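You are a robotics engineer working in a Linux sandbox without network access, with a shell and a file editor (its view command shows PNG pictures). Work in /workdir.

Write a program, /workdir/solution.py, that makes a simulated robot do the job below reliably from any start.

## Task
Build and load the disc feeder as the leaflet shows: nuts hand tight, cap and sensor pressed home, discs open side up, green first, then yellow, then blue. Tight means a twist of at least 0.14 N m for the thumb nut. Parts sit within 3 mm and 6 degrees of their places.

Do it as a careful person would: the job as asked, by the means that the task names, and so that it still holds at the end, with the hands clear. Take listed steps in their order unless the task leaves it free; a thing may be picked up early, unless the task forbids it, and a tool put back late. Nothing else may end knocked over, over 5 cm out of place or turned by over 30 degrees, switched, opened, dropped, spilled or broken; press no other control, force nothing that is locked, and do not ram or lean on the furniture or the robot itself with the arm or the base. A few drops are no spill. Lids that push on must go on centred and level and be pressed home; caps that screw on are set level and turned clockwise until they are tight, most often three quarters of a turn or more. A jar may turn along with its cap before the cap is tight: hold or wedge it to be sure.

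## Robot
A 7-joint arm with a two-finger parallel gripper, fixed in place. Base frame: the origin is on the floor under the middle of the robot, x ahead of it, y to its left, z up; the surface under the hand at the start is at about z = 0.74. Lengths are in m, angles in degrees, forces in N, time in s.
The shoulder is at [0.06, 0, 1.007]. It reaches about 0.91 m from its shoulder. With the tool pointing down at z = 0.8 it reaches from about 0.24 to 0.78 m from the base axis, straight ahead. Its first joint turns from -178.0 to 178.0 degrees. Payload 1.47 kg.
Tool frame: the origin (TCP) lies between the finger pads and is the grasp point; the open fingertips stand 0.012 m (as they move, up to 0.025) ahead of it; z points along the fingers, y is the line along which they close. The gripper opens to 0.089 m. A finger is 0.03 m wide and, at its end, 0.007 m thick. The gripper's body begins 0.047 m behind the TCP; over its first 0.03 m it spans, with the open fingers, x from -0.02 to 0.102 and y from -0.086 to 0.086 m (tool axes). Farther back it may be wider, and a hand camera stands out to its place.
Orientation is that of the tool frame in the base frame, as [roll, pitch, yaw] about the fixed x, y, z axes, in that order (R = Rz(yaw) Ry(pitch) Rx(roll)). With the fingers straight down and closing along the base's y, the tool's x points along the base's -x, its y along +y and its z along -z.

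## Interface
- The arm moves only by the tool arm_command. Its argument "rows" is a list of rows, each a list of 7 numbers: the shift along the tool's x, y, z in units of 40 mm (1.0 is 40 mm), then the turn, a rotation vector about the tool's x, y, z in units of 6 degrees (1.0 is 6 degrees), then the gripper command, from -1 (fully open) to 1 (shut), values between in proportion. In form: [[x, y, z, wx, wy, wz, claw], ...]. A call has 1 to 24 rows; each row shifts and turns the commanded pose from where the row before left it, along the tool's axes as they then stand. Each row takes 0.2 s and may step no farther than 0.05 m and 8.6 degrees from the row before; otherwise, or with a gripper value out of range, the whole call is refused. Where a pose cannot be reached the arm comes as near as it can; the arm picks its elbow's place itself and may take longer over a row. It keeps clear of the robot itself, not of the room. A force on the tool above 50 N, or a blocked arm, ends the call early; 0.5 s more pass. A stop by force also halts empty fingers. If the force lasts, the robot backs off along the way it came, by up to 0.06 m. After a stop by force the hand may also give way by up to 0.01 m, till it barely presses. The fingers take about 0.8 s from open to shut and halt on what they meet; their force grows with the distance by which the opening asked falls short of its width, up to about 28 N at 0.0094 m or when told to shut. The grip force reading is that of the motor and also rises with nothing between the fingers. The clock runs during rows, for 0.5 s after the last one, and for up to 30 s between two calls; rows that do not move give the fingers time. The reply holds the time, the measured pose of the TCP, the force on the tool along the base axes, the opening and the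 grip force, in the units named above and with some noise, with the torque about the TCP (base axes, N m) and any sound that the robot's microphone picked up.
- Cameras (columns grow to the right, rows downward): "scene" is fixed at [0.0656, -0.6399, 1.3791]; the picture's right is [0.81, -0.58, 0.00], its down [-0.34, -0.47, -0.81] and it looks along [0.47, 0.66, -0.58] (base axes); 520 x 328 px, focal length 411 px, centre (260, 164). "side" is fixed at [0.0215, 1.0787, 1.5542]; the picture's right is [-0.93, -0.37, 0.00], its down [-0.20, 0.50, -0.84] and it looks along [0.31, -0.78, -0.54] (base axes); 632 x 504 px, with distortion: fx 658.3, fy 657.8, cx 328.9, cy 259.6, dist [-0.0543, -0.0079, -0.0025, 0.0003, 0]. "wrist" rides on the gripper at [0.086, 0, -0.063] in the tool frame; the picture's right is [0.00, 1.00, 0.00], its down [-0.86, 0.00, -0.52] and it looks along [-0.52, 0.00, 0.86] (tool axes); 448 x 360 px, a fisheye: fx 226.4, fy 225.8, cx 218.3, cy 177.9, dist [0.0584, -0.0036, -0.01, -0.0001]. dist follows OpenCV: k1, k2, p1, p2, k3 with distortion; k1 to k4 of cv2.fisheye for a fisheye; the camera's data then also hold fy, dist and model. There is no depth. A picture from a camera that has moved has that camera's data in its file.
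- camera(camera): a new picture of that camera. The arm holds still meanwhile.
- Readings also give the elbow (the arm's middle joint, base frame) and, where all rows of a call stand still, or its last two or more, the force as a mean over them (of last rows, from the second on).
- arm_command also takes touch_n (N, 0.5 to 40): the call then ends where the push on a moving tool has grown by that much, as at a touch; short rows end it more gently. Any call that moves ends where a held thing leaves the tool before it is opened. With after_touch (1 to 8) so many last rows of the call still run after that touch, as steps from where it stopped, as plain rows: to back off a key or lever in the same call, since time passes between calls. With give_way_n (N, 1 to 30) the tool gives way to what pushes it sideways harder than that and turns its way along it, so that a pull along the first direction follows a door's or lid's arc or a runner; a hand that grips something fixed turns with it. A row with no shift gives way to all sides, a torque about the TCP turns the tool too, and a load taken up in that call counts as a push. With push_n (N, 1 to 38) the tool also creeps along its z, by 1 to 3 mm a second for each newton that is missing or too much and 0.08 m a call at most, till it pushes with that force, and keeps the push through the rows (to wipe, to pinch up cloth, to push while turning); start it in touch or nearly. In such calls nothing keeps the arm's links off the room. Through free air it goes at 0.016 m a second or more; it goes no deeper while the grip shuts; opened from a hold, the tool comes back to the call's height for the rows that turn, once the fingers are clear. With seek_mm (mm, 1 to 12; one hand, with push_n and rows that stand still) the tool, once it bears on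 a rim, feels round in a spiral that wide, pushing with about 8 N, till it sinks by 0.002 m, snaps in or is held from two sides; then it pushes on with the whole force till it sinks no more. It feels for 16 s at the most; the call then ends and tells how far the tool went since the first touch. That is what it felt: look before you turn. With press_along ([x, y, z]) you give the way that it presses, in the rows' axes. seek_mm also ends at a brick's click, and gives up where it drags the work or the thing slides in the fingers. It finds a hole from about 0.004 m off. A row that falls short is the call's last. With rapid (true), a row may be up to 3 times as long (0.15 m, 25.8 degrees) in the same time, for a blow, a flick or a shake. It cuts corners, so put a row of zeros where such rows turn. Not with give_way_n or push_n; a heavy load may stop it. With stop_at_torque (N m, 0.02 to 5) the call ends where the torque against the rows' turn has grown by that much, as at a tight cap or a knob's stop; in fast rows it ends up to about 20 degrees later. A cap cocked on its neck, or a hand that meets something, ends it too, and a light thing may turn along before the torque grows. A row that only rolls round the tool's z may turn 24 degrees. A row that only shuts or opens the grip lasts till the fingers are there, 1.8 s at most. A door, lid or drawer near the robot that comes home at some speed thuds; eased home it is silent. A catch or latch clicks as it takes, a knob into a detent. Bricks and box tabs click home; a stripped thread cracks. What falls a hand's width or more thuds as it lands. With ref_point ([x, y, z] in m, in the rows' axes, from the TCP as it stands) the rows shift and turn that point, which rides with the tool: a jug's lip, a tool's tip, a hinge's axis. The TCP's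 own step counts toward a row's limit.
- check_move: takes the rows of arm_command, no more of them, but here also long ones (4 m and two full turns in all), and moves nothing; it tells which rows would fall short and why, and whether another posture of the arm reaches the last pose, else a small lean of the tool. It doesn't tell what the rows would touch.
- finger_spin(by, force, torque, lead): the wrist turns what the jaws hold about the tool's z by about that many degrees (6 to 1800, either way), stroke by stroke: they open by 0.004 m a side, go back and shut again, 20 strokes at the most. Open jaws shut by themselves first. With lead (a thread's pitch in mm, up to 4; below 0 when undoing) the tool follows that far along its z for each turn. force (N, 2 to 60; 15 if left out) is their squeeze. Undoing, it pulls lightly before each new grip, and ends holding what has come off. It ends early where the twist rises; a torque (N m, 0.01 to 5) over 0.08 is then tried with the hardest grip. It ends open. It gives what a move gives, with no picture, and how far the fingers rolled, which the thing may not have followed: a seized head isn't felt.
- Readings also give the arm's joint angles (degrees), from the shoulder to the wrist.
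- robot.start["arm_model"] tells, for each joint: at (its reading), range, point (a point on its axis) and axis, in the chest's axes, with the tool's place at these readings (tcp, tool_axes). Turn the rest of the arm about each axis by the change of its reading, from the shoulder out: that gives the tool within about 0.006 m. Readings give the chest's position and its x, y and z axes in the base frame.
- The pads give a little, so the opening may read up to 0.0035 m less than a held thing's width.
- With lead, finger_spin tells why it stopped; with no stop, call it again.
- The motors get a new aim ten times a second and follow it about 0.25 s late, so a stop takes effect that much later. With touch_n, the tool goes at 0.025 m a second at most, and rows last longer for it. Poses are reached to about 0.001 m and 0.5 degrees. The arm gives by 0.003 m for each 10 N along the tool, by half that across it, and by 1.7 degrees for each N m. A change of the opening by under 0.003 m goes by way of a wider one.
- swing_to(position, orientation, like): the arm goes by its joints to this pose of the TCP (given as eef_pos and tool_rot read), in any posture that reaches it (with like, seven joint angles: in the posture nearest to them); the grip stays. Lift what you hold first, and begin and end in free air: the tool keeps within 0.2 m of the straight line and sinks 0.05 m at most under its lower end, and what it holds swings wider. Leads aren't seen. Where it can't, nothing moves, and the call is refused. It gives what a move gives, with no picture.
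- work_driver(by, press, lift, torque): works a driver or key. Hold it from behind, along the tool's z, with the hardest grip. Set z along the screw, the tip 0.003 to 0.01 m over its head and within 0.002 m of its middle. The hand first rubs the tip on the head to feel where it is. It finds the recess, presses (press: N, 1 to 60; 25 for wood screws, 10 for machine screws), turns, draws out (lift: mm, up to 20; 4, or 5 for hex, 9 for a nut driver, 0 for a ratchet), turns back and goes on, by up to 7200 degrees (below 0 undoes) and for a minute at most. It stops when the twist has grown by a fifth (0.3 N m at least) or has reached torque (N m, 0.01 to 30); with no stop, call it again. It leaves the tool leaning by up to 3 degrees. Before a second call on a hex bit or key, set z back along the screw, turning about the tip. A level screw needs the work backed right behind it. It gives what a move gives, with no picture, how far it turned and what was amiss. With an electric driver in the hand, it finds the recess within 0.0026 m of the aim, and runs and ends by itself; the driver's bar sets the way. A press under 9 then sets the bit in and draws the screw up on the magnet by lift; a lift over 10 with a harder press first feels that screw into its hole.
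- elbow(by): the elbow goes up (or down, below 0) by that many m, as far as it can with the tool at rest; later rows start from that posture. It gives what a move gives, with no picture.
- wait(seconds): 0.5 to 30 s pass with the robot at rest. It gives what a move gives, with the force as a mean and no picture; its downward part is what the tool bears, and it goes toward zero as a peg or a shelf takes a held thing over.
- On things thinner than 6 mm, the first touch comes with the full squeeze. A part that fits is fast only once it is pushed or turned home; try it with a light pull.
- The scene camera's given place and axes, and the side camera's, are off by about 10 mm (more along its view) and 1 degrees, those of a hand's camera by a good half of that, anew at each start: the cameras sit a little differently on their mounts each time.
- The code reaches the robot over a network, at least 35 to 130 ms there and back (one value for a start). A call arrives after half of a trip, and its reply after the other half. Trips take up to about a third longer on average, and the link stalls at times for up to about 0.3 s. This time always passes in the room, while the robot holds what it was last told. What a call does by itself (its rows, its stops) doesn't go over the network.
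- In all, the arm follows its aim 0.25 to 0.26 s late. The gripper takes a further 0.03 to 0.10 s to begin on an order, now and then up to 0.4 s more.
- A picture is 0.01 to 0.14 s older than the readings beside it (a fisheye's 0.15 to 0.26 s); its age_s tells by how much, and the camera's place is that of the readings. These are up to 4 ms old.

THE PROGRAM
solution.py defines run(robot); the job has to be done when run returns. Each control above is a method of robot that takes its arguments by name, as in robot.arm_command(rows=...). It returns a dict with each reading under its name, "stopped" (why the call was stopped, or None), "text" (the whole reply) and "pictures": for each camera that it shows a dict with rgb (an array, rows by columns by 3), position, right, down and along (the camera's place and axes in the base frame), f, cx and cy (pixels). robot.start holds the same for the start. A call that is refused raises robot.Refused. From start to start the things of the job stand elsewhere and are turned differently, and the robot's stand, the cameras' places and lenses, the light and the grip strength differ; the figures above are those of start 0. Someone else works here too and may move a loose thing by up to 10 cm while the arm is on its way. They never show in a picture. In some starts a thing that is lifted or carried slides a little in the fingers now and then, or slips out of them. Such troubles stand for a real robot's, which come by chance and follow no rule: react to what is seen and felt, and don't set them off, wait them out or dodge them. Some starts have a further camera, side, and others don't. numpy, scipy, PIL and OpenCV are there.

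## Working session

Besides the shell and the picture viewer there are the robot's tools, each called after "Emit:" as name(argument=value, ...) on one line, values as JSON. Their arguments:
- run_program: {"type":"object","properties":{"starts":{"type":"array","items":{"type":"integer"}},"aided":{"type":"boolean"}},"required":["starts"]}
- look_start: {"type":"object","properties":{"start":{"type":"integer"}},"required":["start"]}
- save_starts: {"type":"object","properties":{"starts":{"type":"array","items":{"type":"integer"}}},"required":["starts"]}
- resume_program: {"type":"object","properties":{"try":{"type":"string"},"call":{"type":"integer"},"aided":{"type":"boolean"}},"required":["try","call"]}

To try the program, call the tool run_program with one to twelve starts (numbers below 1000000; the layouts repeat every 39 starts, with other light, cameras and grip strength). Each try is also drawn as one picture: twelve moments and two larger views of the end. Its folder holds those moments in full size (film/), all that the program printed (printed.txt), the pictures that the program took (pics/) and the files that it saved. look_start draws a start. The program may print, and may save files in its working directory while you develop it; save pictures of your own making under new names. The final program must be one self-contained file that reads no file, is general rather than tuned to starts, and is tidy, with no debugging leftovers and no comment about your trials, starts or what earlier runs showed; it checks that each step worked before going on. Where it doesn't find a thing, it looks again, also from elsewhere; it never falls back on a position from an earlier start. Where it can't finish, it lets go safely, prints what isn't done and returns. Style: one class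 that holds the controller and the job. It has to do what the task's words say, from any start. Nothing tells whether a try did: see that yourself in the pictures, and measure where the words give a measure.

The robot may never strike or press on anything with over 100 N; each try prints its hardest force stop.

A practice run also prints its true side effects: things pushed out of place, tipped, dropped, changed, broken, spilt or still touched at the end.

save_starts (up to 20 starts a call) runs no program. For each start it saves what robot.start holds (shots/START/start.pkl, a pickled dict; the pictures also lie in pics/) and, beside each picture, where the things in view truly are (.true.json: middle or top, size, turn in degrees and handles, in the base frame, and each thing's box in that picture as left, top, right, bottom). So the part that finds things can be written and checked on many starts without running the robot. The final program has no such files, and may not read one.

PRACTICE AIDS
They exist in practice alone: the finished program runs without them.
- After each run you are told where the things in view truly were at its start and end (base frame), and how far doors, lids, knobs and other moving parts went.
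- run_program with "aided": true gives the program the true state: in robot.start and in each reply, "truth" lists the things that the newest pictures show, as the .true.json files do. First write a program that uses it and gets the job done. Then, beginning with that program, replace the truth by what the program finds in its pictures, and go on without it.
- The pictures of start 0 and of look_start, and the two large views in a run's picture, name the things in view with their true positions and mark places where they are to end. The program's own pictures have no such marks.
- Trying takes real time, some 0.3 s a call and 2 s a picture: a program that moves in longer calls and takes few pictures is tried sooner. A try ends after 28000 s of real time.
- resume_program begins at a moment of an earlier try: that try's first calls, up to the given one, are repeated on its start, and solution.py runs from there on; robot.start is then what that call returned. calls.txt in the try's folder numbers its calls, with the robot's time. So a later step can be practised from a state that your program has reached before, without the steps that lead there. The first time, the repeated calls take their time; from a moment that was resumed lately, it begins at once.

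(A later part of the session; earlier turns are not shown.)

```bash
cd /workdir; cat dev/src/5_plan.py; cat dev/debug.py
```

```text
# ---------------------------------------------------------------------------------------------- parts

QUARTER_TURNS = [frame(turn=turn) for turn in Rotation.create_group('O').as_rotvec(degrees=True) if turn.any()]


def kind(model, core, paint, grips, goal, entry, fall=0, period=0, centre_x=0, least=0.2, reversible=False,
         snaps=False, pinches=None):
    """Describes a part.

    core is the half size of its main body and period the turn after which it fits again (0: round).
    goal is its place on the feeder, fall how far above that it is let go, and entry how far above that
    again it first meets the feeder. The grips (x, yaw, width, height of the fingertips) serve to fit it,
    the pinches (point, axis, width) to stand it upright. Its rests are the directions that may point up
    when it lies flat, and its twins the turns that leave it looking much the same.
    """
    core, middle, axes = np.array(core, float), np.array([centre_x, 0, core[2]]), np.eye(3)
    flats, attitudes, turns = np.r_[axes, -axes], DIRECTIONS, QUARTER_TURNS
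    if not period:
        axes = np.array([level(0, 0, 0, yaw)[:3, 0] for yaw in range(0, 180, 15)] + [(0, 0, 1)])
        attitudes = np.array([frame(turn=(0, lean, 0))[:3, 2] for lean in range(0, 91 if reversible else 181, 15)])
        flats = attitudes[::6]
        turns = [frame(turn=turn) for turn in [(180, 0, 0), *90 * axes[:-1:2], *-90 * axes[:-1:2]] if not reversible]
    widths = 2 * np.linalg.norm(axes * core, axis=1)
    rests = np.r_[axes, -axes]
    heights = np.linalg.norm(rests * core, axis=1)
    footing = np.array([core[np.abs(up) < 0.01].min() if period or abs(up[2]) > 0.5 else core[2] for up in rests])
    return SimpleNamespace(
        model=model, middle=middle, core=core, paint=paint, grips=grips, goal=level(*goal), entry=entry, fall=fall,
        period=period, flats=flats, attitudes=attitudes,
        least=least, reversible=reversible, snaps=snaps, rests=rests, heights=heights,
        tipping=np.degrees(np.arctan2(footing, heights)), steps=1 - (np.abs(rests) if reversible else rests)[:, 2],
        pinches=[(middle, axis, width) for axis, width in zip(axes, widths) if width < 70] if pinches is None else pinches,
        twins=[about(middle, turn) for turn in turns if np.abs(np.linalg.norm(turn[:3, :3] * core, axis=1) - core).max() < 1.5],
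        corners=np.r_[spread_over(model.edges[:, :3], 250), model.skin[:80]])


def nut(y):
    return kind(NUT, (11, 11, 6), ((-0.1, 0.04, -0.29), (0.8, 0.12, 0.16)), [(0, 0, 22, 2.5)], (STUD_X, y, 57), 8,
                reversible=True)


def disc(paint, layer):
    return kind(DISC, (20, 20, 12), paint, [(0, 0, 40, 11), (0, 0, 40, 14.5)], (STUD_X, 0, 14 + 24 * layer), 9, 104 - 24 * layer)


PARTS = {
    'pusher': kind(PUSHER, (33, 21, 12), ((0.45, -0.06, 0.11), (0.25, 0.12, 0.12)), 
                   [(0, 0, 42, 11), (0, 0, 42, 14.5), (15, 0, 42, 12), (-15, 0, 42, 12)], (-1.9, 0, 14), 27, period=360, least=0.28),
    'cylinder': kind(CYLINDER, (35, 12, 12), ((-0.9, -0.11, 0.22), (0.55, 0.2, 0.25)), [(-7.2, 0, 21, 4)],
                     (POST_X + 56.5, 0, 30), 18, period=360, centre_x=-7.2, least=0.13,
                     pinches=[((-7.2, 0, 12), frame(turn=(roll, 0, 0))[:3, 1], 21) for roll in range(0, 180, 10)]),
    'sensor': kind(SENSOR, (16, 10, 17), ((-0.3, 0.52, -0.37), (0.7, 0.25, 0.38)), [(0, 90, 32, 14), (0, 0, 20, 14)],
                   (125.1, 46.17, 14), 8, period=360, snaps=True),
    'bridge': kind(BRIDGE, (29, 63, 8), ((-0.35, -0.42, 0.5), (0.6, 0.22, 0.22)), [(0, 90, 58, 3)],
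                   (STUD_X, 0, 41), 24, period=180,
                   pinches=[((0, y, 8), (1, 0, 0), 58) for y in (-30, 0, 30)]
                   + [((0, y, 8), (0, 0, 1), 16) for y in (-45, 45)] + [((0, y, 11), (0, 1, 0), 41) for y in (-42.6, 42.6)]),
    'cap': kind(CAP, (8, 8, 7.3), ((0.1, 0.02, -0.8), (0.6, 0.14, 0.38)), [(6, 0, 16, 3)],
                (POST_X, 0, 46), 10, snaps=True),
    'first nut': nut(-STUD_Y),
    'second nut': nut(STUD_Y),
    'tube': kind(TUBE, (25, 25, 40), None, [(0, 0, 50, 48)], (STUD_X, 0, 47), 10, least=0.14, reversible=True),
    'green disc': disc(((-0.3, -0.6, -0.22), (0.6, 0.33, 0.27)), 0),
    'yellow disc': disc(((0.08, 0.09, -0.55), (0.6, 0.14, 0.33)), 1),
    'blue disc': disc(((-0.26, -0.35, 0.58), (0.6, 0.25, 0.25)), 2),
}
PAPER = ((0.1, -0.03, 0.13), (0.6, 0.12, 0.13))


def plain_pose(part, pose):
    """The simplest of the poses that a part's symmetry makes equal."""
    if part.reversible and pose[2, 2] < 0:
        pose = pose @ about(part.middle, frame(turn=(180, 0, 0)))
    if not part.period and 3 < lean_of(pose) < 177:
        pose = pose @ level(0, 0, 0, np.degrees(np.arctan2(pose[2, 1], pose[2, 0])))
    return pose


def laid_flat(part, pose, ground):
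    """The part turned about its middle onto the nearest of its rests, and set on the ground."""
    rest, middle = np.argmax(part.rests @ pose[2, :3]), apply(pose, part.middle)
    pose = about(middle, righting(pose[:3, :3] @ part.rests[rest])) @ pose
    return raised(pose, ground(middle) + part.heights[rest] - middle[2])


# ------------------------------------------------------------------------------------------------ arm

SHOULDER = np.array([60, 0, 1007.0])
OPEN = 88.8
JOINT_AXES = np.array([(0, 0, 1), (0, 1, 0)] * 3 + [(0, 0, 1)])
JOINT_POINTS = SHOULDER + [(0, 0, 0), (0, 0, 0), (0, 0, 293), (52.5, 0, 293), (-25, 0, 635.5), (-25, 0, 635.5),
                           (-101, 0, 732.5)]
JOINT_RANGE = (-172, -113, -172, 5, -172, -92, -172), (172, 115, 172, 179, 172, 175, 172)


def hand(position, yaw, tilt=0.0):
    """The tool pointing down with its camera toward yaw, and its fingers tilted that way."""
    return level(*position, yaw) @ frame(turn=(180, 0, 0)) @ frame(turn=(0, tilt, 0))


def azimuth(position):
    return np.degrees(np.arctan2(position[1] - SHOULDER[1], position[0] - SHOULDER[0]))


def radius_of(position):
    return np.hypot(position[0] - SHOULDER[0], position[1] - SHOULDER[1])


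def twist_of(tool):
    """The turn of the wrist: 0 with the camera on the side away from the robot."""
    return wrap(np.degrees(np.arctan2(tool[0, 1], -tool[1, 1])) - azimuth(tool[:3, 3]))


def wrist_of(tool):
    twist = np.radians(twist_of(tool))
    return apply(tool, (-76 * np.cos(twist), -76 * np.sin(twist), -247))


def stretch(tool):
    """The distance from the shoulder to the wrist."""
    x, y, z = apply(inverse(tool), SHOULDER)
    return np.hypot(np.hypot(x, y) - 76, z + 247)


def posture(tool):
    """About the joint angles that reach a pose with the elbow up."""
    wrist = wrist_of(tool)
    span = np.clip(np.linalg.norm(wrist - SHOULDER), 60, 648)
    upper = 79.8 - np.degrees(np.arcsin((wrist - SHOULDER)[2] / span) + np.arccos((span - 34700 / span) / 595.4))
    elbow = 203 - np.degrees(np.arccos((211966 - span ** 2) / 209104))
    tilt = np.degrees(np.arctan2(tool[:3, 2] @ level(0, 0, 0, azimuth(wrist))[:3, 0], -tool[2, 2]))
    return np.array([azimuth(wrist), upper, 0, elbow, 0, 180 - upper - elbow - tilt, -twist_of(tool)])


def forward(angles):
    """The tool's pose at these joint angles, and how it shifts and turns for a degree of each."""
    chain, points, axes = np.eye(4), [], []
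    for point, axis, angle in zip(JOINT_POINTS, JOINT_AXES, angles):
        points.append(apply(chain, point))
        axes.append(chain[:3, :3] @ axis)
        chain = chain @ about(point, frame(turn=axis * angle))
    tool = chain @ level(*JOINT_POINTS[-1] + (0, 0, 150), 180)
    return tool, np.c_[np.radians(np.cross(axes, tool[:3, 3] - points)), axes].T


def solve(tool, like, rounds=30):
    """Joint angles near the given ones that bring the tool to a pose, and by how much they miss it."""
    angles, weights = np.array(like, float), np.array([1, 1, 1, 5, 5, 5])
    for left in range(rounds, -1, -1):
        pose, slope = forward(angles)
        miss, slope = np.r_[(tool - pose)[:3, 3], turn_of(tool @ inverse(pose))] * weights, slope * weights[:, None]
        if not left or np.linalg.norm(miss) < 0.05:
            return angles, np.linalg.norm(miss)
        step = slope.T @ np.linalg.solve(slope @ slope.T + 0.5 * np.eye(6), miss)
        angles = np.clip(angles + step / max(np.abs(step).max() / 20, 1), *JOINT_RANGE)


def room_to_mast(tool):
    """How many degrees the arm could turn on to the left before it met the mast on the robot's stand."""
    return np.interp(radius_of(tool[:3, 3]), (300, 400), (108, 113.5)) - azimuth(wrist_of(tool))


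def in_reach(tool, margin=0):
    """Whether the arm gets there, with the margin neither stretched nor folded."""
    radius, (heading, _, _, elbow, _, wrist, roll) = radius_of(tool[:3, 3]), posture(tool)
    return (stretch(tool) < 646 - margin and elbow < 178 - margin / 3 and wrist > margin - 85
            and radius_of(wrist_of(tool)) > 98 + margin and abs(heading - azimuth(tool[:3, 3])) < 60
            and abs(roll) < np.clip(radius / 2.5, 60, 155) - margin and room_to_mast(tool) > margin / 5)


def hull(tool, *gaps):
    """Points all over the hand, with the fingers at these openings, and over the end of the forearm."""
    wrist = wrist_of(tool)
    span = np.linalg.norm(wrist - SHOULDER)
    slope = np.arcsin((SHOULDER - wrist)[2] / span) + np.arccos(min((span + 34400 / span) / 702, 1))
    forearm = level(*wrist, azimuth(wrist)) @ frame(turn=(0, np.degrees(slope), 0))
    return np.vstack([apply(tool, fingers(round(gap)).skin) for gap in gaps]
                     + [apply(tool, PALM.skin), apply(forearm, FOREARM.skin)])


def line(start, end, step):
    """Poses, a row apart, straight from start to end."""
    change = inverse(start) @ end
    count = int(max(np.linalg.norm(change[:3, 3]) / step, np.linalg.norm(turn_of(change)) / 7.5)) + 1
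    return [start @ frame(change[:3, 3] * share, turn_of(change) * share)
            for share in np.arange(1, count + 1) / count]


def arc(first, last, pull, swerve):
    """A way round the robot's axis between two sets of joint angles, pulled in and aside at its middle.

    Returns poses close together, each with joint angles that are near it.
    """
    ends = np.array([(azimuth(p), radius_of(p), p[2]) for p in (forward(angles)[0][:3, 3] for angles in (first, last))])
    count, way = int(np.abs((last - first) / (1, 1.5, 3, 1.5, 3, 3, 3)).max() + np.hypot(pull, swerve) / 4) + 2, []
    for share in np.linspace(0, 1, count):
        bulge = np.sin(np.pi * share) * np.array([swerve / 10, -pull, 0])
        heading, radius, z = ends[0] + (ends[1] - ends[0]) * share + bulge
        angles = first + (last - first) * share
        angles[0] += heading - azimuth(forward(angles)[0][:3, 3])
        pose = forward(angles)[0]
        pose[:3, 3] = apply(level(*SHOULDER[:2], 0, heading), (radius, 0, z))
        way.append((pose, angles))
    return way


def bends(track):
    """The fewest of a list of joint angles such that going straight from one to the next keeps near all."""
    spread = (np.array(track) - track[0]) * (9, 9, 5, 7, 4, 4, 2)
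    share = np.clip(spread @ spread[-1] / (spread[-1] @ spread[-1] + 1e-9), 0, 1)
    aside = np.linalg.norm(spread - share[:, None] * spread[-1], axis=1)
    worst = aside.argmax()
    return [track[-1]] if aside[worst] < 4 else bends(track[:worst + 1]) + bends(track[worst:])


# ---------------------------------------------------------------------------------------------- grips

RELEASES = np.array([hand((0, 0, 0), 0, tilt) @ frame(turn=(roll, 0, 0))
                     for tilt in np.arange(-35, 61, 2.5) for roll in (0, -15, 15, -30, 30, -40, 40)])


@lru_cache(None)
def hand_depths(width):
    """How far below the TCP the hand reaches in each of the releases, as it lets go of this width."""
    site = frame((550, 0, 780))
    return np.array([780 - hull(site @ tool, width, width + 10)[:, 2].min() for tool in RELEASES])


def plan_release(part, in_hand, width):
    """How to lean the hand so that the part, let go, comes to rest nearest to upright.

    Returns the cost of that, and the tool's pose over a spot at the origin.
    """
    ups = RELEASES[:, 2, :3]
    nearness = ups @ in_hand[:3, :3] @ part.rests.T
    rest, lean = nearness.argmax(1), np.degrees(np.arccos(np.minimum(nearness.max(1), 1)))
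    middle = apply(in_hand, part.middle)
    depth = np.maximum(-(ups @ apply(in_hand, part.corners).T).min(1), hand_depths(round(width)) + 1.5)
    fall = depth + ups @ middle - part.heights[rest]
    cost = (60 * part.steps[rest] + fall + fall ** 2 / 10 + 8 * (lean / part.tipping[rest]) + 5 * np.abs(ups[:, 1])
            + 200 * (lean > 0.7 * part.tipping[rest]) + 2 * np.abs(ups[:, 0]))
    best = cost.argmin()
    return cost[best], frame((*-apply(RELEASES[best], middle)[:2], depth[best])) @ RELEASES[best]


def fitting_grips(part):
    """The grips from above by which a part can be fitted, as (cost, its pose in the hand, width)."""
    return [(4 * rank, inverse(level(0, 0, 0, yaw + turn) @ hand((x, 0, height + fingertip(width)), flip)), width)
            for rank, (x, yaw, width, height) in enumerate(part.grips) for flip in (0, 180)
            for turn in ((0,) if part.period else range(0, 360 - 180 * (x == 0), 15))]


def righting_grips(part, place, floor):
    """Grips on a part as it lies, as (cost, its pose in the hand, width), the most useful first."""
    grips, weight = [], apply(place, part.middle)
    for (point, axis, width), side in product(part.pinches, (1, -1)):
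        x, y, z = side * place[:3, :3] @ axis
        if abs(z) > 0.6:
            continue
        point = apply(place, point)
        across = level(*point, np.degrees(np.arctan2(-x, y))) @ frame(turn=(np.degrees(np.arcsin(z)), 0, 0))
        for tilt, shift in product((-32, -20, -10, 0, 10, 20, 28, 36, 44, 52, 60), (0, -5, 5, -10, 10)):
            leaning = across @ hand((0, 0, 0), 0, tilt)
            tips = apply(leaning, [(shift + a, b * (width / 2 + 10), 0) for a in (-15, 15) for b in (-1, 1)])
            deepest = min((tips[:, 2].min() - floor - 1.3) / -leaning[2, 2], 14)
            for depth in np.arange(deepest, 0.5, -4):
                tool = leaning @ frame((shift, 0, depth - fingertip(width)))
                if in_reach(tool, 6):
                    in_hand = inverse(tool) @ place
                    insecurity = 1.2 * max(10 - depth, 0) + abs(shift) / 3 + np.hypot(*(point - weight)[:2]) / 3
                    strain = abs(tilt) / 15 + abs(twist_of(tool)) / 30 + 12 * abs(z)
                    grips.append((plan_release(part, in_hand, width)[0] + insecurity + strain, in_hand, width))
    return sorted(grips, key=lambda grip: grip[0])


def way_in(part, in_hand, width):
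    """How far back along its fingers the hand must be for their tips to clear the part."""
    points = apply(in_hand, part.corners)
    return fingertip(width) - points[np.abs(points[:, 0]) < 40, 2].min() + 10


# ---- dev tail
import pickle as _pk, time as _time, traceback as _tb, sys as _sys
np.set_printoptions(precision=2, suppress=True, linewidth=260)
_V = []; _LOG = open('log.txt', 'w')
_DROPS = DROPSET
def _log(*w):
    print(*[('%.2f' % x if isinstance(x, (float, np.floating)) else x) for x in w], file=_LOG, flush=True)
def _note(self, *w): _log('  #', *[str(x).replace('np.float64', '').replace('np.float32', '').replace('array', '') if isinstance(x, list) else x for x in w])
Assembler.note = _note
def _dev(M, like, q1):
    return 'dev %.0f' % np.abs(np.array(like) - q1).max()
def _wrap_robot(robot):
    class R:
        Refused = robot.Refused; start = robot.start; n = 0; truth = None; q = np.array(robot.start['joint angles'])
        def __getattr__(s, k):
            f = getattr(robot, k)
            def g(**a):
                R.n += 1; who = _sys._getframe(1); chain = []
                while who and len(chain) < 3:
                    if who.f_code.co_name not in ('move', 'swing', '<listcomp>', '_travel2', '_install2'): chain.append(who.f_code.co_name)
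                    who = who.f_back
                try: r = f(**a)
                except robot.Refused as e: _log(R.n, k, 'REFUSED', e); raise
                if k == 'camera': R.truth = r.get('truth')
                if k not in ('camera', 'wait', 'check_move'):
                    q = np.array(r['joint angles']); dev = _dev(None, a['like'], q) if k == 'swing_to' else ''; R.q = q
                    _log(R.n, '<'.join(chain), len(a.get('rows', [])) or '', {x: y for x, y in a.items() if x not in ('rows', 'position', 'orientation', 'like', 'press_along')} or '',
                         np.round(np.array(r['eef_pos']) * 1e3, 1), 'F', np.array(r['contact_force']), 'gap %.1f' % (r['finger_gap'] * 1e3), 'J', np.round(r['joint angles']).astype(int), ('STOP ' + r['stopped']) if r['stopped'] else '',
                         'SHORT' if 'out of reach' in r['text'] else '', dev, *[l for l in r['text'].split('\n') if 'sound' in l.lower() or 'heard' in l.lower()])
                return r
            return g
    return R()
_look = Assembler.look
def _look2(self):
    v = _look(self); v.number = len(_V); who = _sys._getframe(1); chain = []
    while who and len(chain) < 3:
        if who.f_code.co_name != '<listcomp>': chain.append(who.f_code.co_name)
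        who = who.f_back
    _V.append(dict(view=v, who=chain[0], chain=chain, held=self.held, in_hand=self.in_hand, width=self.width, places=dict(self.places), feeder=self.feeder, bench=self.bench_colour, name=getattr(self, '_name', None),
                   furniture=[([k for k, m in globals().items() if m is a and k.isupper()][0], p) for a, p in self.furniture + self.leaflet], truth=self.robot.truth))
    _log('  view', v.number, '<'.join(chain)); return v
Assembler.look = _look2
_install = Assembler.install
def _install2(self, name):
    self._name = name; _log('== install', name, 'cpu %.0f' % _time.process_time())
    if not _DROPS: return _install(self, name)
    try: _install(self, name)
    except RuntimeError as e:
        _log('FATAL', name, e); print('FATAL', name, e)
        if self.held: self.withdraw(); self.held = None
        if name in ('bridge', 'tube', 'pusher'): raise
Assembler.install = _install2
_travel = Assembler.travel
_RNG = None
def _travel2(self, end, lowest=0):
    global _RNG
    if _RNG is None: _RNG = np.random.default_rng(int(abs(self.robot.start['eef_pos'][0]) * 1e4 + abs(self.robot.start['contact_force'][0]) * 1e3) + SEED)
    if self.held not in _DROPS: return _travel(self, end, lowest)
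    _DROPS.remove(self.held); start = self.aim; way = end[:3, 3] - start[:3, 3]; share = _RNG.uniform(0.1, 1.0); swing = self.swing
    def cut(pose, like=None):
        a, b = [(p[:3, 3] - start[:3, 3])[:2] @ way[:2] / (way[:2] @ way[:2] + 1e-6) for p in (self.aim, pose)]
        if b < share and pose is not end: return swing(pose, like)
        del self.swing
        q0 = np.array(self.reading['joint angles']); q = q0 + (like - q0) * np.clip((share - a) / (b - a + 1e-6), 0, 1); swing(forward(q)[0], q)
        o = self.opening; _log('  # FORCED DROP', self.held, 'height', (self.tool @ self.in_hand)[2, 3] - self.bench, (inverse(self.feeder) @ self.tool)[:3, 3])
        self.opening = min(self.width + 8, OPEN); d = _RNG.normal(size=3) * (1, 1, 0); d *= 12 / np.linalg.norm(d)
        self.move([frame(d * k) @ self.aim for k in (1, 2, 3)]); self.move([self.aim] * 2); self.set_fingers(o)
        raise LookupError('forced drop')
    self.swing = cut
    return _travel(self, end, lowest)
Assembler.travel = _travel2
_take_off = Assembler.take_off
def _take_off2(self, name):
    _take_off(self, name); n = 'green disc'; goal = self.feeder @ PARTS[n].goal
    if not _NUDGE: return
    x = (inverse(goal) @ self.places[n])[0, 3]; self.places[n] = goal @ frame((-5 * np.sign(x), 0, 0)); self.slide(n); self.is_loaded(n)
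Assembler.take_off = _take_off2
_NUDGE = 'nudge' in _DROPS
if _NUDGE:
    _DROPS.remove('nudge'); _centre = Assembler.centre
    def _centre2(self, name): self.places[name] = frame((3, 0, 0)) @ self.feeder @ PARTS[name].goal; _centre(self, name)
    Assembler.centre = _centre2
_run = run
def run(robot):
    t = _time.process_time()
    try: _run(_wrap_robot(robot))
    except Exception: _log(_tb.format_exc()); print(_tb.format_exc()[-600:])
    finally:
        for r in _V: r['view'] = SimpleNamespace(**dict(vars(r['view']), image=np.clip(r['view'].image + .5, 0, 255).astype(np.uint8)))
        _pk.dump(_V, open('views.pkl', 'wb')); _log('cpu', _time.process_time() - t)
```

```bash
cd /workdir; grep -n "cap\|snapped" runs/029_start64/log.txt | head -40; ls runs/029_start64
```

```text
56:  # spot cap [0.39]
261:== install cap cpu 178
271:  # settle cap 0.53 13.65 rival 0.58 13.29 lean 0.00 90.00 [ 0.12  0.84 -0.02]
279:  # settle cap 0.50 11.58 rival 0.39 2.40 lean 0.00 90.00 [ 0.02  0.01 -0.  ]
342:  # settle cap 0.50 1.28 rival 0.51 0.70 lean 87.74 92.63 [-0.04  0.18 -0.47]
343:  # settle cap 0.49 -0.00 rival 0.49 0.53 lean 85.81 90.36 [ 2.44 -1.23 -3.33]
344:  # settle cap 0.30 -3.17 rival 0.18 -1.54 lean 90.00 180.00 [2.41 2.7  1.91]
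345:  # fallen cap [((0.5), (0.01), (0.04), ([459., 170., 747.]), 88), ((0.49), (0.0), (0.03), ([463., 173., 744.]), 90), ((0.18), (-0.01), (0.06), ([568., 276., 753.]), 180)]
373:  # spot cap []
395:  # settle cap 0.54 3.95 rival 0.63 14.57 lean 89.53 0.76 [ -0.11   0.55 -16.11]
396:  # settle cap 0.53 1.66 rival 0.46 0.54 lean 88.90 90.57 [-0.06  0.09 -0.43]
397:  # settle cap 0.35 -1.87 rival 0.32 0.00 lean 89.25 89.01 [ 0.69 11.53 -4.92]
398:  # fallen cap [((0.63), (0.11), (0.49), ([477., 263., 795.]), 1), ((0.53), (0.01), (0.04), ([458., 170., 746.]), 89), ((0.32), (0.0), (0.0), ([467., 178., 747.]), 89)]
401:  # settle cap 0.59 15.35 rival 0.45 1.62 lean 2.72 176.00 [-0.33 -0.38  0.23]
408:  # settle cap 0.51 14.23 rival 0.36 1.49 lean 1.70 91.13 [ 0.4   0.19 -0.2 ]
435:  # snapped [0.41 0.31 2.66] True
439:  # home cap 0.65 [-0.05 -0.13  1.68  0.56]
calls.txt
film
film.png
log.txt
pics
printed.txt
solution.py
views.pkl
```

```bash
cd /workdir; sed -n 261,445p runs/029_start64/log.txt | cut -c1-250
```

```text
== install cap cpu 178
228 travel<hover<approach   [612.3 127.5 861. ] F [0.3 0.1 0.5] gap 88.4 J [ 10  24   3 103  -2  52 -31]   dev 0
229 travel<hover<approach   [611.3 168.1 863. ] F [ 0.1 -0.1  1. ] gap 88.4 J [ 13  23   4 106  -2  46 -26]   dev 2
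230 travel<hover<approach   [601.  250.9 868.3] F [ 0.1  0.2 -0.2] gap 88.4 J [ 25  21   0 112   1  32 -20]   dev 1
231 travel<hover<approach   [583.7 318.6 869.8] F [-0.5  0.5 -0.2] gap 88.4 J [ 31  21   0 115  -1  21 -12]   dev 2
232 travel<hover<approach   [561.5 376.8 870.1] F [ 0.3 -0.5 -0.6] gap 88.4 J [ 40  22  -3 118   0  10  -7]   dev 1
233 travel<hover<approach   [532.3 433.3 868.9] F [0.2 0.6 0.3] gap 88.4 J [ 48  24  -5 120  -1  -1   0]   dev 3
234 travel<hover<approach   [497.9 486.9 866.4] F [-0.9  0.6 -0.3] gap 88.4 J [ 56  28  -8 120   2 -12   4]   dev 2
235 travel<hover<approach   [498.3 487.1 819.8] F [ 0.1 -0.7 -0.1] gap 88.4 J [ 55  35  -7 119   2 -18   4]   dev 2
  view 44 inspect<approach<install
  # settle cap 0.53 13.65 rival 0.58 13.29 lean 0.00 90.00 [ 0.12  0.84 -0.02]
  # newest 0.53
  # grip [-15.07   0.    26.93] [101.5  101.5   41.01] 16.00 12 twist -2.82 lean 44.00
238 set_fingers<reach_for<approach 2  [498.1 487.  819.8] F [-0.2  0.7 -0.6] gap 27.7 J [ 55  35  -7 119   2 -18   4]   
239 travel<reach_for<approach   [513.9 503.3 800.5] F [ 0.1 -0.8 -0.6] gap 27.7 J [ 54  40  -6 113   2 -17   4]   dev 1
240 travel<reach_for<approach   [520.8 509.4 799.1] F [-0.1  0.9 -0.1] gap 27.7 J [ 54  42  -6 111   1 -16   4]   dev 2
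241 travel<reach_for<approach   [521.  509.6 786.6] F [-0.8  0.1 -0.1] gap 27.7 J [ 54  44  -6 110   1 -17   5]   dev 2
  view 45 inspect<approach<install
  # settle cap 0.50 11.58 rival 0.39 2.40 lean 0.00 90.00 [ 0.02  0.01 -0.  ]
  # newest 0.49
244 pick<install<work   [520.8 509.5 786.5] F [-0.7  0.8 -0.1] gap 27.7 J [ 54  44  -6 110   1 -17   5]   dev 0
245 pick<install<work 3 {'touch_n': 6} [531.9 521.  770.3] F [ 0.  -0.4  0.1] gap 27.7 J [ 53  48  -5 105   1 -17   5]   
246 set_fingers<pick<install 2  [531.9 521.  770.3] F [ 1.4  0.1 -0.1] gap 15.6 J [ 53  48  -5 105   1 -17   5]   
  view 46 pick<install<_install2
  # gripped 0.68 [-0.24 -0.07 -0.23] [-0.23 -0.37  0.73]
249 pick<install<work 3 {'touch_n': 14} [532.  521.  782.9] F [ 0.4  0.  -0.3] gap 15.6 J [ 53  46  -5 106   1 -16   4]   
250 travel<bring<put   [531.8 520.7 812.7] F [-0.5  0.7  0.3] gap 15.6 J [ 53  42  -6 107   1 -13   4]   dev 0
251 travel<bring<put   [523.  484.  815.7] F [0.2 0.8 0.6] gap 15.6 J [ 50  36  -4 112  -4  -5  -1]   dev 8
252 travel<bring<put   [514.3 454.5 816.8] F [ 0.2 -0.2 -0.1] gap 15.6 J [ 48  31  -2 116   4   2 -17]   dev 2
253 travel<bring<put   [500.7 410.9 817.1] F [-0.2 -0.2  0.3] gap 15.6 J [ 41  26   2 119   8  12 -34]   dev 2
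254 travel<bring<put   [488.9 372.8 818.1] F [-0.4  0.   0.2] gap 15.6 J [ 36  22   4 120  15  24 -54]   dev 1
255 travel<bring<put   [483.  352.  817.4] F [-0.2 -1.3 -0.4] gap 15.6 J [ 31  22   7 119  17  31 -64]   dev 0
256 travel<bring<put   [479.4 333.6 817.4] F [ 0.  -0.3  0.3] gap 15.6 J [ 26  22   9 117  18  38 -74]   dev 1
257 travel<bring<put   [476.4 309.5 833.7] F [-0.4  0.   0.5] gap 15.6 J [ 19  21  11 114  22  49 -89]   dev 1
258 travel<bring<put   [476.2 295.8 846.8] F [-0.5 -0.5  0.1] gap 15.6 J [ 15  22  12 112  24  56 -99]   dev 1
259 travel<bring<put   [478.  278.1 859.1] F [ 0.6 -0.2 -0.2] gap 15.6 J [   9   24   14  108   28   66 -114]   dev 0
260 travel<bring<put   [479.6 269.3 860.6] F [ 0.4  0.1 -0.5] gap 15.6 J [   5   26   15  105   29   70 -122]   dev 0
261 travel<bring<put   [482.  257.6 859.5] F [ 0.5  0.1 -0.5] gap 15.6 J [   1   29   16  103   32   74 -134]   dev 0
262 travel<bring<put   [482.5 257.2 841.1] F [ 0.3 -0.6  0.3] gap 15.6 J [   1   31   16  104   31   72 -134]   dev 0
  view 47 check_hold<bring<put
  # hold 0.69 [ 0.35  0.04 -0.36] [ 0. -0.  0.] <
  # hold 0.74 [-1.12  0.11 -1.05] [ 0.01 -6.95 -0.01] 
265 bring<put<install   [482.5 257.2 828.9] F [0.2 0.1 0.3] gap 15.6 J [   2   32   16  104   31   71 -135]   dev 1
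  view 48 check_hold<bring<put
  # hold 0.67 [-0.05  0.03  0.05] [ 0. -0.  0.] <
  # hold 0.71 [-0.47  0.07  0.33] [ 0.   -0.59  0.  ] 
268 press<seat<put 11 {'push_n': 6} [482.5 257.8 818.4] F [-1.9 -0.9  5.6] gap 15.6 J [   2   33   16  104   31   70 -136]   
  # seat [1.9  0.59 1.79] False
269 set_fingers<release<put 2  [482.4 257.7 818.5] F [0.1 0.  1.1] gap 24.8 J [   2   33   16  104   31   70 -136]   
270 release<put<install 3  [493.2 246.1 832.1] F [-0.2 -0.7  1.4] gap 24.8 J [   0   33   16  102   30   73 -135]   
271 set_fingers<point_at<press_home 2  [493.4 246.2 832.4] F [0.1 1.4 1.4] gap 0.0 J [   0   33   16  101   30   73 -135]   
272 travel<point_at<press_home   [493.4 245.6 837.2] F [ 0.3 -0.6  1.8] gap 0.0 J [   0   33   16  101   30   74 -135] STOP the held thing left the tool; the commanded pose is now the measured one  dev 1
  # MISHAP the held thing left the tool; the commanded pose is now the measured one
274 recover<install<work 3 {'touch_n': 15} [492.7 245.5 848.6] F [0.4 0.  0.6] gap 0.0 J [   0   31   16  101   30   75 -134]   
275 travel<hover<look_from   [493.  245.7 895.4] F [-0.7 -0.2  0. ] gap 0.0 J [  -1   27   17   99   30   80 -132]   dev 0
276 travel<hover<look_from   [492.7 245.6 929.4] F [-0.2  0.1  0.1] gap 0.0 J [  -1   25   17   97   30   84 -130]   dev 0
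277 travel<hover<look_from   [491.7 242.5 931.5] F [-0.2 -0.3  0. ] gap 0.0 J [   3   23   14   98   27   83 -103]   dev 1
278 travel<hover<look_from   [489.1 236.2 928.6] F [ 1.4 -0.2 -0.2] gap 0.0 J [ 10  19   9 100  22  80 -57]   dev 3
279 travel<hover<look_from   [485.3 228.7 930. ] F [ 0.3 -0.7 -0.6] gap 0.0 J [ 16  13   6 106  13  73   4]   dev 1
280 travel<hover<look_from   [480.7 218.7 927.7] F [-0.3 -1.   0. ] gap 0.0 J [ 24   6   2 116   4  62  82]   dev 0
281 travel<hover<look_from   [478.7 215.  926.4] F [ 0.8 -0.2  0.3] gap 0.0 J [ 25   3   2 121   0  57 115]   dev 2
282 travel<hover<look_from   [479.1 215.4 919.3] F [ 0.1  0.1 -0.2] gap 0.0 J [ 25   3   2 121   0  56 115]   dev 2
283 set_fingers<hover<look_from 2  [479.1 215.4 919.4] F [-0.5 -0.9 -0.2] gap 88.4 J [ 25   3   2 121   0  56 115]   
  view 49 look_from<search_near<find
286 travel<hover<look_from   [517.6 289.8 919.2] F [-0.3  0.   0.2] gap 88.4 J [ 31  16   2 104   0  60   0]   dev 2
  view 50 look_from<search_near<find
289 travel<hover<look_from   [465.  255.9 919.4] F [0.  0.2 0.3] gap 88.4 J [ 31  -7   2 141   0  24   0]   dev 1
290 travel<hover<look_from   [441.8 241.2 920.9] F [-1.  -0.1  0.5] gap 88.4 J [ 31 -14   2 154   1   9  -1]   dev 1
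291 travel<hover<look_from   [433.3 235.8 922.3] F [ 0.7 -0.3 -1.2] gap 88.4 J [ 31 -17   1 159   1   3  -1]   dev 1
292 travel<hover<look_from   [433.  235.7 918. ] F [ 0.7 -0.1 -0.8] gap 88.4 J [ 31 -16   1 159   1   2  -1]   dev 1
  view 51 look_from<search_near<find
295 travel<hover<look_from   [433.2 235.8 921.3] F [-0.2  0.2  0.2] gap 88.4 J [ 31 -17   2 159   1   3  -1]   dev 0
296 travel<hover<look_from   [433.3 237.  922.9] F [-0.2 -0.7  0.3] gap 88.4 J [ 32 -17   0 158   1   5  -4]   dev 1
297 travel<hover<look_from   [434.  243.3 928.8] F [ 1.2  0.  -0.8] gap 88.4 J [ 32 -16   1 153   1  14 -19]   dev 0
298 travel<hover<look_from   [433.9 254.1 931. ] F [ 0.4 -0.1 -0.2] gap 88.4 J [ 33 -13   1 146   1  26 -43]   dev 0
299 travel<hover<look_from   [434.8 266.4 927. ] F [-0.8 -0.1  0.6] gap 88.4 J [ 37  -8  -2 137   0  37 -70]   dev 2
300 travel<hover<look_from   [434.6 286.1 919. ] F [-0.7  0.1 -0.9] gap 88.4 J [  39    3   -2  121    0   55 -115]   dev 2
  view 52 look_from<search_near<find
  # tray 1 0.79 0.81 38.84 1.33
  # tray 2 0.33 0.86 28.41 2.96
  # tray 3 0.53 0.69 116.35 0.85
  # settle cap 0.50 1.28 rival 0.51 0.70 lean 87.74 92.63 [-0.04  0.18 -0.47]
  # settle cap 0.49 -0.00 rival 0.49 0.53 lean 85.81 90.36 [ 2.44 -1.23 -3.33]
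  # settle cap 0.30 -3.17 rival 0.18 -1.54 lean 90.00 180.00 [2.41 2.7  1.91]
  # fallen cap [((0.5), (0.01), (0.04), ([459., 170., 747.]), 88), ((0.49), (0.0), (0.03), ([463., 173., 744.]), 90), ((0.18), (-0.01), (0.06), ([568., 276., 753.]), 180)]
303 travel<hover<look_from   [367.1 340.9 988.3] F [ 0.1  0.9 -0.7] gap 88.4 J [ 43  -6   5 121   1  61 -57]   dev 6
304 travel<hover<look_from   [ 297.4  379.2 1055. ] F [-0.4  0.   0.3] gap 88.4 J [ 56 -13   2 118   0  67  -1]   dev 2
  view 53 look_from<survey<find
307 travel<hover<look_from   [ 404.2  270.6 1054.8] F [ 0.3 -0.3 -0.2] gap 88.4 J [ 37 -15   1 120   0  67   0]   dev 1
  view 54 look_from<survey<find
310 travel<hover<look_from   [ 520.1  164.2 1055.3] F [ 0.  -0.3 -0.2] gap 88.4 J [ 28  -5  -8 110   0  67   0]   dev 8
  view 55 look_from<survey<find
313 travel<hover<look_from   [ 587.4  114.1 1054.2] F [ 0.4  0.2 -0.3] gap 88.4 J [ 23   5 -11  98   1  68   0]   dev 8
314 travel<hover<look_from   [ 643.1   56.1 1055.1] F [0.2 0.3 0.8] gap 88.4 J [ 6 15  0 86  0 71  0]   dev 0
  view 56 look_from<survey<find
317 travel<hover<look_from   [ 705.3   -9.5 1055.2] F [-0.4 -0.7  0.7] gap 88.4 J [ 1 29 -3 65  2 78 -1]   dev 3
318 travel<hover<look_from   [ 739.9  -55.  1055.2] F [ 0.5 -0.1  0. ] gap 88.4 J [-3 42 -4 44  3 86 -1]   dev 4
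  view 57 look_from<survey<find
321 travel<hover<look_from   [ 780.4  -42.6 1047.2] F [0.5 0.2 0.8] gap 88.4 J [-2 43 -4 46  3 74 -1]   dev 1
322 travel<hover<look_from   [ 819.7  -27.9 1039.8] F [ 0.5 -0.1  0.7] gap 88.4 J [-1 45 -3 48  3 63 -1]   dev 2
323 travel<hover<look_from   [ 849.   -14.5 1033.4] F [0.  0.3 0.4] gap 88.4 J [ 0 48 -3 48  2 55 -1]   dev 2
324 travel<hover<look_from   [ 877.9   -1.7 1027.8] F [-0.5  0.9 -0.5] gap 88.4 J [ 1 51 -2 46  2 47 -1]   dev 2
  view 58 look_from<survey<find
327 travel<hover<look_from   [ 831.7   50.  1028.5] F [ 0.4 -0.3 -0.4] gap 88.4 J [ 5 36 -2 71  2 37  0]   dev 0
328 travel<hover<look_from   [ 751.1  120.5 1028.3] F [-0.1  0.2 -0.9] gap 88.4 J [10 21  0 95  0 28  0]   dev 0
  view 59 look_from<survey<find
331 travel<hover<look_from   [ 625.6  240.4 1028.3] F [-0.1 -0.2  0. ] gap 88.4 J [ 17   4   6 117  -2  23   1]   dev 6
  view 60 look_from<survey<find
334 travel<hover<look_from   [ 503.4  359.9 1028. ] F [ 0.  -1.  -1.2] gap 88.4 J [ 39  -4   0 126   0  21   1]   dev 1
  view 61 look_from<survey<find
337 travel<hover<look_from   [ 382.1  481.4 1028. ] F [-0.1  0.2 -0.1] gap 88.4 J [ 46  -2  10 124   1  22   0]   dev 10
  view 62 look_from<survey<find
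  # spot cap []
340 travel<hover<look_from   [ 420.9  420.9 1002.3] F [ 0.3 -0.1  0. ] gap 88.4 J [ 42  -2   8 124   1  30  26]   dev 0
341 travel<hover<look_from   [451.9 352.  974.9] F [0.2 1.  0.3] gap 88.4 J [ 37  -2   5 124   1  39  55]   dev 0
342 travel<hover<look_from   [471.2 282.7 946.6] F [ 0.4  0.6 -1. ] gap 88.4 J [ 33   0   2 122   1  48  85]   dev 1
343 travel<hover<look_from   [479.1 214.9 919.3] F [-0.3 -0.1  0.3] gap 88.4 J [ 29   3  -2 122   0  55 115]   dev 2
  view 63 look_from<search_near<find
346 travel<hover<look_from   [518.5 289.4 919. ] F [-0.3 -0.1 -0.1] gap 88.4 J [ 29  16   3 104  -1  60   1]   dev 3
  view 64 look_from<search_near<find
349 travel<hover<look_from   [465.7 255.6 919.9] F [ 0.5 -0.7  0.6] gap 88.4 J [ 29  -7   4 141   1  24   0]   dev 2
350 travel<hover<look_from   [442.8 241.4 921.2] F [0.1 0.3 0.2] gap 88.4 J [ 29 -14   4 154   2   9  -2]   dev 3
351 travel<hover<look_from   [433.9 235.7 921.7] F [ 0.5 -0.5  0. ] gap 88.4 J [ 31 -17   2 158   4   3  -3]   dev 4
352 travel<hover<look_from   [433.8 235.4 918. ] F [-0.3 -0.2  0. ] gap 88.4 J [ 31 -16   2 159   4   2  -3]   dev 4
  view 65 look_from<search_near<find
355 travel<hover<look_from   [434.  235.7 921.8] F [ 0.6 -0.2 -0.3] gap 88.4 J [ 31 -17   2 158   4   3  -3]   dev 0
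356 travel<hover<look_from   [434.3 242.  926.7] F [ 0.   0.4 -0.4] gap 88.4 J [ 32 -16   2 154   3  12 -18]   dev 0
357 travel<hover<look_from   [434.9 254.3 931.1] F [ 0.5 -0.1  0.6] gap 88.4 J [ 33 -13   1 146   2  26 -44]   dev 0
358 travel<hover<look_from   [435.7 266.  927.7] F [0.  1.6 0.4] gap 88.4 J [ 36  -8  -1 137   1  37 -70]   dev 2
359 travel<hover<look_from   [435.3 285.9 918.7] F [ 0.9  0.7 -0.4] gap 88.4 J [  38    3   -1  121    0   55 -115]   dev 1
  view 66 look_from<search_near<find
  # tray 1 0.80 0.84 40.81 1.39
  # tray 2 0.36 0.88 29.02 2.84
  # tray 3 0.67 0.70 120.83 0.02
  # settle cap 0.54 3.95 rival 0.63 14.57 lean 89.53 0.76 [ -0.11   0.55 -16.11]
  # settle cap 0.53 1.66 rival 0.46 0.54 lean 88.90 90.57 [-0.06  0.09 -0.43]
  # settle cap 0.35 -1.87 rival 0.32 0.00 lean 89.25 89.01 [ 0.69 11.53 -4.92]
  # fallen cap [((0.63), (0.11), (0.49), ([477., 263., 795.]), 1), ((0.53), (0.01), (0.04), ([458., 170., 746.]), 89), ((0.32), (0.0), (0.0), ([467., 178., 747.]), 89)]
362 travel<hover<approach   [473.2 267.3 882.9] F [ 0.7 -0.4  0.8] gap 88.4 J [ 37  10  -4 119   1  52  67]   dev 4
  view 67 inspect<approach<install
  # settle cap 0.59 15.35 rival 0.45 1.62 lean 2.72 176.00 [-0.33 -0.38  0.23]
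  # newest 0.50
  # grip [ 6.   -0.   28.19] [-109.58 -142.8    -0.  ] 16 20 twist -68.40 lean 2.72
365 set_fingers<reach_for<approach 2  [473.1 267.4 883. ] F [-0.2  0.2  0. ] gap 36.6 J [ 37  10  -4 119   1  52  67]   
366 travel<reach_for<approach   [473.1 268.3 879.7] F [0.1 0.5 0.6] gap 36.6 J [ 37  12  -4 117  -1  54  69]   dev 3
367 travel<reach_for<approach   [472.3 267.7 838. ] F [-0.2 -0.6  0.1] gap 36.6 J [ 37  16  -4 119   0  48  69]   dev 3
  view 68 inspect<approach<install
  # settle cap 0.51 14.23 rival 0.36 1.49 lean 1.70 91.13 [ 0.4   0.19 -0.2 ]
  # newest 0.38
370 pick<install<work   [471.  267.6 837.9] F [ 0.2  0.8 -0.2] gap 36.6 J [ 37  14  -4 122  -1  44  70]   dev 3
371 pick<install<work 3 {'touch_n': 6} [471.9 267.2 816.2] F [-0.1  0.4 -0.1] gap 36.6 J [ 37  17  -4 122  -1  41  69]   
372 set_fingers<pick<install 2  [471.9 267.2 816.2] F [-0.8 -0.2  0.6] gap 15.9 J [ 37  17  -4 122  -1  41  69]   
  view 69 pick<install<_install2
  # gripped 0.39 [ 0.27 -0.17  0.  ] [-0.11  0.06  0.2 ]
375 pick<install<work 4 {'touch_n': 14} [471.5 266.8 828.4] F [ 0.   0.2 -0.2] gap 15.9 J [ 37  15  -4 122  -1  43  70]   
376 travel<bring<put   [472.  267.2 856.4] F [ 0.3 -0.3 -0.9] gap 15.9 J [ 37  12  -4 121  -1  47  70]   dev 0
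377 travel<bring<put   [472.  267.6 856.9] F [ 0.4  0.1 -0.3] gap 15.9 J [ 32  12   1 121   0  47  78]   dev 1
378 travel<bring<put   [471.9 267.6 839. ] F [-0.2  0.5 -0.8] gap 15.9 J [ 32  14   1 122  -1  44  78]   dev 1
  view 70 check_hold<bring<put
  # hold 0.30 [-0.    0.   -0.13] [-0.  0.  0.] 
  # hold 0.45 [-2.42  0.06  0.61] [ -0.02 -10.12  -0.02] <
381 bring<put<install   [470.4 269.2 825.8] F [ 0.  -0.2  0.8] gap 15.9 J [ 42  15  -5 124 -13  40  92]   dev 13
  view 71 check_hold<bring<put
  # hold 0.44 [ 0.02  0.01 -0.08] [-0. -0. -0.] <
  # hold 0.47 [-0.55  0.07  0.02] [ 0.   -2.49  0.  ] 
384 press<seat<put 11 {'push_n': 6} [470.  270.3 814.4] F [-4.1  0.1  5. ] gap 15.9 J [ 41  16  -5 125 -14  38  92]   
  # seat [-0.75 -0.69  1.09] False
385 set_fingers<release<put 2  [469.6 270.  815.6] F [-0.5  0.2 -0.2] gap 25.2 J [ 42  16  -5 125 -14  39  92]   
386 release<put<install 3  [467.7 271.9 833.1] F [0.7 0.3 0.4] gap 25.2 J [ 42  14  -5 124 -13  41  92]   
387 set_fingers<point_at<press_home 2  [467.7 271.9 833. ] F [-0.6 -1.   0.2] gap 0.0 J [ 42  14  -5 124 -13  41  92]   
388 travel<point_at<press_home   [467.4 273.1 839.3] F [-0.9 -1.  -0.7] gap 0.0 J [ 42  13  -5 124 -13  42  92]   dev 0
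389 travel<point_at<press_home   [476.8 263.3 854.8] F [-0.6 -0.2 -0.1] gap 0.0 J [ 29  12   3 121  -1  46 -12]   dev 3
390 point_at<press_home<install   [476.9 263.4 829.8] F [0.7 0.1 0.9] gap 0.0 J [ 29  15   3 122  -1  42 -12]   dev 4
391 press_home<install<work 20 {'touch_n': 28} [477.  263.3 827.4] F [-0.6 -1.1  1.9] gap 0.0 J [ 29  16   3 122  -2  42 -12] STOP stopped in row 18: the force on the tool changed by as much as was asked; the commanded pose now lies on the row's line
  # snapped [0.41 0.31 2.66] True
392 press_home<install<work 2 {'touch_n': 15} [476.1 262.9 835.8] F [ 0.7 -0.1  0.5] gap 0.0 J [ 29  14   3 122  -1  43 -11]   
393 install<work<run 3  [476.8 262.  861.5] F [ 0.1  0.6 -0.6] gap 88.9 J [ 29  12   4 121  -1  47 -12]   
  view 72 is_home<install<_install2
  # home cap 0.65 [-0.05 -0.13  1.68  0.56]
== install first nut cpu 323
396 travel<hover<approach   [568.6 169.6 859.2] F [ 0.4  0.4 -0.3] gap 88.9 J [ 16  20   2 110  -1  50 -22]   dev 0
397 travel<hover<approach   [640.7  37.8 859.2] F [0.7 0.1 0.6] gap 88.9 J [  2  28   2  98   0  54 -33]   dev 0
398 travel<hover<approach   [673.2 -95.7 859.6] F [-0.3 -1.   0.3] gap 88.9 J [-10  35   1  86   0  59 -42]   dev 0
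399 travel<hover<approach   [ 677.4 -204.1  858.9] F [ 0.8  0.6 -0.4] gap 88.9 J [-18  42  -1  75   1  63 -49]   dev 1
400 travel<hover<approach   [ 677.2 -205.7  832.4] F [0.4 0.  0.1] gap 88.9 J [-18  43  -1  77   1  60 -49]   dev 1
```

```bash
cd /workdir; for d in runs/029_start* runs/028_start4; do echo $d; awk '/== install cap/,/== install first/' $d/log.txt | grep "snapped\|# seat\|# home\|press_home<install" | cut -c1-200; done
```

```text
runs/029_start39
  # seat [-0.19  0.02  1.88] False
237 point_at<press_home<install   [473.3 199.  830.2] F [-1.   1.7  0.3] gap 0.0 J [ 19  10   7 130  -1  40  27]   dev 4
238 press_home<install<work 20 {'touch_n': 28} [473.8 200.  826.3] F [ 0.2 -0.9  1.6] gap 0.0 J [ 19  10   7 130  -2  40  27] STOP stopped in row 19: the force on the tool changed by as much as was as
  # snapped [0.66 0.82 0.81] True
239 press_home<install<work 2 {'touch_n': 15} [472.6 198.5 837.1] F [ 0.6 -0.2 -0.7] gap 0.0 J [ 19   9   7 129  -2  42  27]   
  # home cap 0.70 [ 0.03 -0.15  1.49  0.42]
runs/029_start45
  # seat [-1.33  0.27  1.1 ] False
233 point_at<press_home<install   [370.7 368.7 829.8] F [-0.3 -0.6  0.4] gap 0.0 J [ 52  14  -2 125   0  42   4]   dev 4
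234 press_home<install<work 21 {'touch_n': 28} [370.9 369.6 826.4] F [ 0.3 -0.7  2.3] gap 0.0 J [ 51  14  -1 125   0  41   5] STOP stopped in row 19: the force on the tool changed by as much as was as
  # snapped [0.38 0.55 1.29] True
235 press_home<install<work 2 {'touch_n': 15} [370.4 368.5 837.1] F [ 0.1 -0.1  0.7] gap 0.0 J [ 51  12  -1 124   0  43   5]   
  # home cap 0.71 [-0.06  0.01  1.41  0.24]
runs/029_start48
  # seat [-0.59 -0.23  1.36] False
232 point_at<press_home<install   [335.6 546.1 830.8] F [0.3 0.1 0. ] gap 0.1 J [61 36  3 90 -2 54 20]   dev 3
233 press_home<install<work 21 {'touch_n': 28} [335.  547.  826.3] F [-0.8 -1.4  2.5] gap 0.1 J [61 36  3 91 -2 53 20] STOP stopped in row 21: the force on the tool changed by as much as was asked; th
  # snapped [-0.2   1.02  1.4 ] True
234 press_home<install<work 2 {'touch_n': 15} [335.  545.9 836.5] F [-0.2 -0.3 -0.4] gap 0.1 J [61 35  3 90 -3 55 20]   
  # home cap 0.67 [ 0.06 -0.11  1.02  0.39]
runs/029_start55
  # seat [-1.2  -0.09  5.71] False
  # seat [-1.6  -0.72 -0.45] True
  # home cap 0.86 [-0.05  0.04  1.37  0.26]
runs/029_start58
  # seat [-0.03 -0.15  1.93] False
242 point_at<press_home<install   [335.1 475.2 829.4] F [-1.1 -0.1 -0.4] gap 0.0 J [ 58  25   2 108  -1  48  15]   dev 3
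243 press_home<install<work 20 {'touch_n': 28} [335.6 476.2 826.4] F [-0.8 -0.4  2.4] gap 0.0 J [ 58  25   2 108  -1  47  16] STOP stopped in row 18: the force on the tool changed by as much as was as
  # snapped [0.35 0.93 1.71] True
244 press_home<install<work 2 {'touch_n': 15} [334.8 473.8 835.3] F [ 0.3 -0.1  0. ] gap 0.0 J [ 58  24   2 108  -2  48  16]   
  # home cap 0.58 [-0.08 -0.09  1.05  0.24]
runs/029_start59
  # seat [-0.59 -0.56  1.21] False
307 point_at<press_home<install   [334.8 404.4 829.7] F [-0.3  0.1  0. ] gap 0.1 J [ 50  15   6 123  -2  42  13]   dev 4
308 press_home<install<work 21 {'touch_n': 28} [335.4 405.4 826.2] F [-0.5  0.5  1.8] gap 0.1 J [ 49  15   7 123  -2  42  13] STOP stopped in row 19: the force on the tool changed by as much as was as
  # snapped [0.2  1.02 1.36] True
309 press_home<install<work 2 {'touch_n': 15} [334.3 403.6 836.5] F [ 0.  -0.4 -0.4] gap 0.1 J [ 50  14   7 123  -3  44  13]   
  # home cap 0.52 [-0.08 -0.06  0.39  0.25]
runs/029_start61
  # seat [-0.15  0.48  2.13] False
237 point_at<press_home<install   [370.3 368.7 829.6] F [0.  0.1 0.3] gap 0.0 J [ 52  14  -2 124   0  42   4]   dev 4
238 press_home<install<work 20 {'touch_n': 28} [370.8 369.3 826.4] F [-0.4 -1.6  1.4] gap 0.0 J [ 55  14  -5 124   2  42   4] STOP stopped in row 18: the force on the tool changed by as much as was as
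  # snapped [0.46 0.19 1.84] True
239 press_home<install<work 2 {'touch_n': 15} [369.9 369.1 836.4] F [ 0.  -0.2  0.2] gap 0.0 J [ 55  13  -5 124   2  43   4]   
  # home cap 0.72 [-0.1   0.02  1.5   0.42]
runs/029_start62
  # seat [-0.2   0.71  1.86] False
233 point_at<press_home<install   [335.2 546.5 830.1] F [ 0.3 -0.5 -1.1] gap 0.0 J [62 36  1 90 -1 54 19]   dev 3
234 press_home<install<work 20 {'touch_n': 28} [335.6 546.3 826. ] F [ -5.3 -10.9  25.2] gap 0.0 J [62 36  2 91 -1 53 19]    heard: snap
  # snapped [0.51 0.38 1.41] True
235 press_home<install<work 2 {'touch_n': 15} [335.6 546.4 826.2] F [-0.2 -3.3  8.3] gap 0.0 J [62 36  2 90 -1 54 19]   
  # home cap 0.68 [-0.1  -0.12  0.79  0.61]
runs/029_start63
  # seat [-0.46 -0.16  1.73] False
242 point_at<press_home<install   [473.7 149.4 829.7] F [0.1 0.9 1.1] gap 0.1 J [ 16   7   4 134  -1  40  20]   dev 4
243 press_home<install<work 20 {'touch_n': 28} [473.9 149.1 826.2] F [-0.2 -0.1  1.1] gap 0.1 J [ 16   7   4 134  -1  39  20] STOP stopped in row 18: the force on the tool changed by as much as was as
  # snapped [0.63 0.19 1.53] True
244 press_home<install<work 2 {'touch_n': 15} [472.7 148.  835.6] F [-0.4 -0.5 -0.6] gap 0.1 J [ 16   6   4 134  -1  40  21]   
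  # home cap 0.75 [-0.1   0.    1.45  0.64]
runs/029_start64
  # seat [1.9  0.59 1.79] False
  # seat [-0.75 -0.69  1.09] False
390 point_at<press_home<install   [476.9 263.4 829.8] F [0.7 0.1 0.9] gap 0.0 J [ 29  15   3 122  -1  42 -12]   dev 4
391 press_home<install<work 20 {'touch_n': 28} [477.  263.3 827.4] F [-0.6 -1.1  1.9] gap 0.0 J [ 29  16   3 122  -2  42 -12] STOP stopped in row 18: the force on the tool changed by as much as was as
  # snapped [0.41 0.31 2.66] True
392 press_home<install<work 2 {'touch_n': 15} [476.1 262.9 835.8] F [ 0.7 -0.1  0.5] gap 0.0 J [ 29  14   3 122  -1  43 -11]   
  # home cap 0.65 [-0.05 -0.13  1.68  0.56]
runs/029_start65
  # seat [-0.77 -0.57  1.38] False
238 point_at<press_home<install   [473.1  -0.7 831.2] F [-1.1 -0.6 -0.3] gap 0.1 J [ 17   2 -17 139   1  39  -1]   dev 4
239 press_home<install<work 20 {'touch_n': 28} [473.6  -0.1 826.3] F [-0.7 -0.1  1.5] gap 0.1 J [ 17   3 -17 139   1  38  -1] STOP stopped in row 18: the force on the tool changed by as much as was as
  # snapped [0.56 0.8  0.91] True
240 press_home<install<work 2 {'touch_n': 15} [473.5  -1.3 837. ] F [-0.2 -0.3  0. ] gap 0.1 J [ 17   2 -17 139   1  40  -1]   
  # home cap 0.66 [-0.08 -0.12  1.17  0.49]
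runs/029_start82
  # seat [-0.42  0.56  2.14] False
264 point_at<press_home<install   [  1.5 522.9 830.1] F [ 0.6 -0.2 -1. ] gap 0.0 J [ 98  20  -2 114   1  45   6]   dev 3
265 press_home<install<work 21 {'touch_n': 28} [  1.9 523.5 826.4] F [-0.7 -0.9  2.3] gap 0.0 J [ 98  21  -2 114   1  45   6] STOP stopped in row 20: the force on the tool changed by as much as was as
  # snapped [0.74 0.76 1.19] True
266 press_home<install<work 2 {'touch_n': 15} [  0.6 521.4 836.2] F [0.2 0.1 0.5] gap 0.0 J [ 98  20  -1 114   0  46   6]   
  # home cap 0.66 [ 0.02 -0.08  1.27  0.12]
runs/028_start4awk: fatal: cannot open file `runs/028_start4/log.txt' for reading: No such file or directory
```

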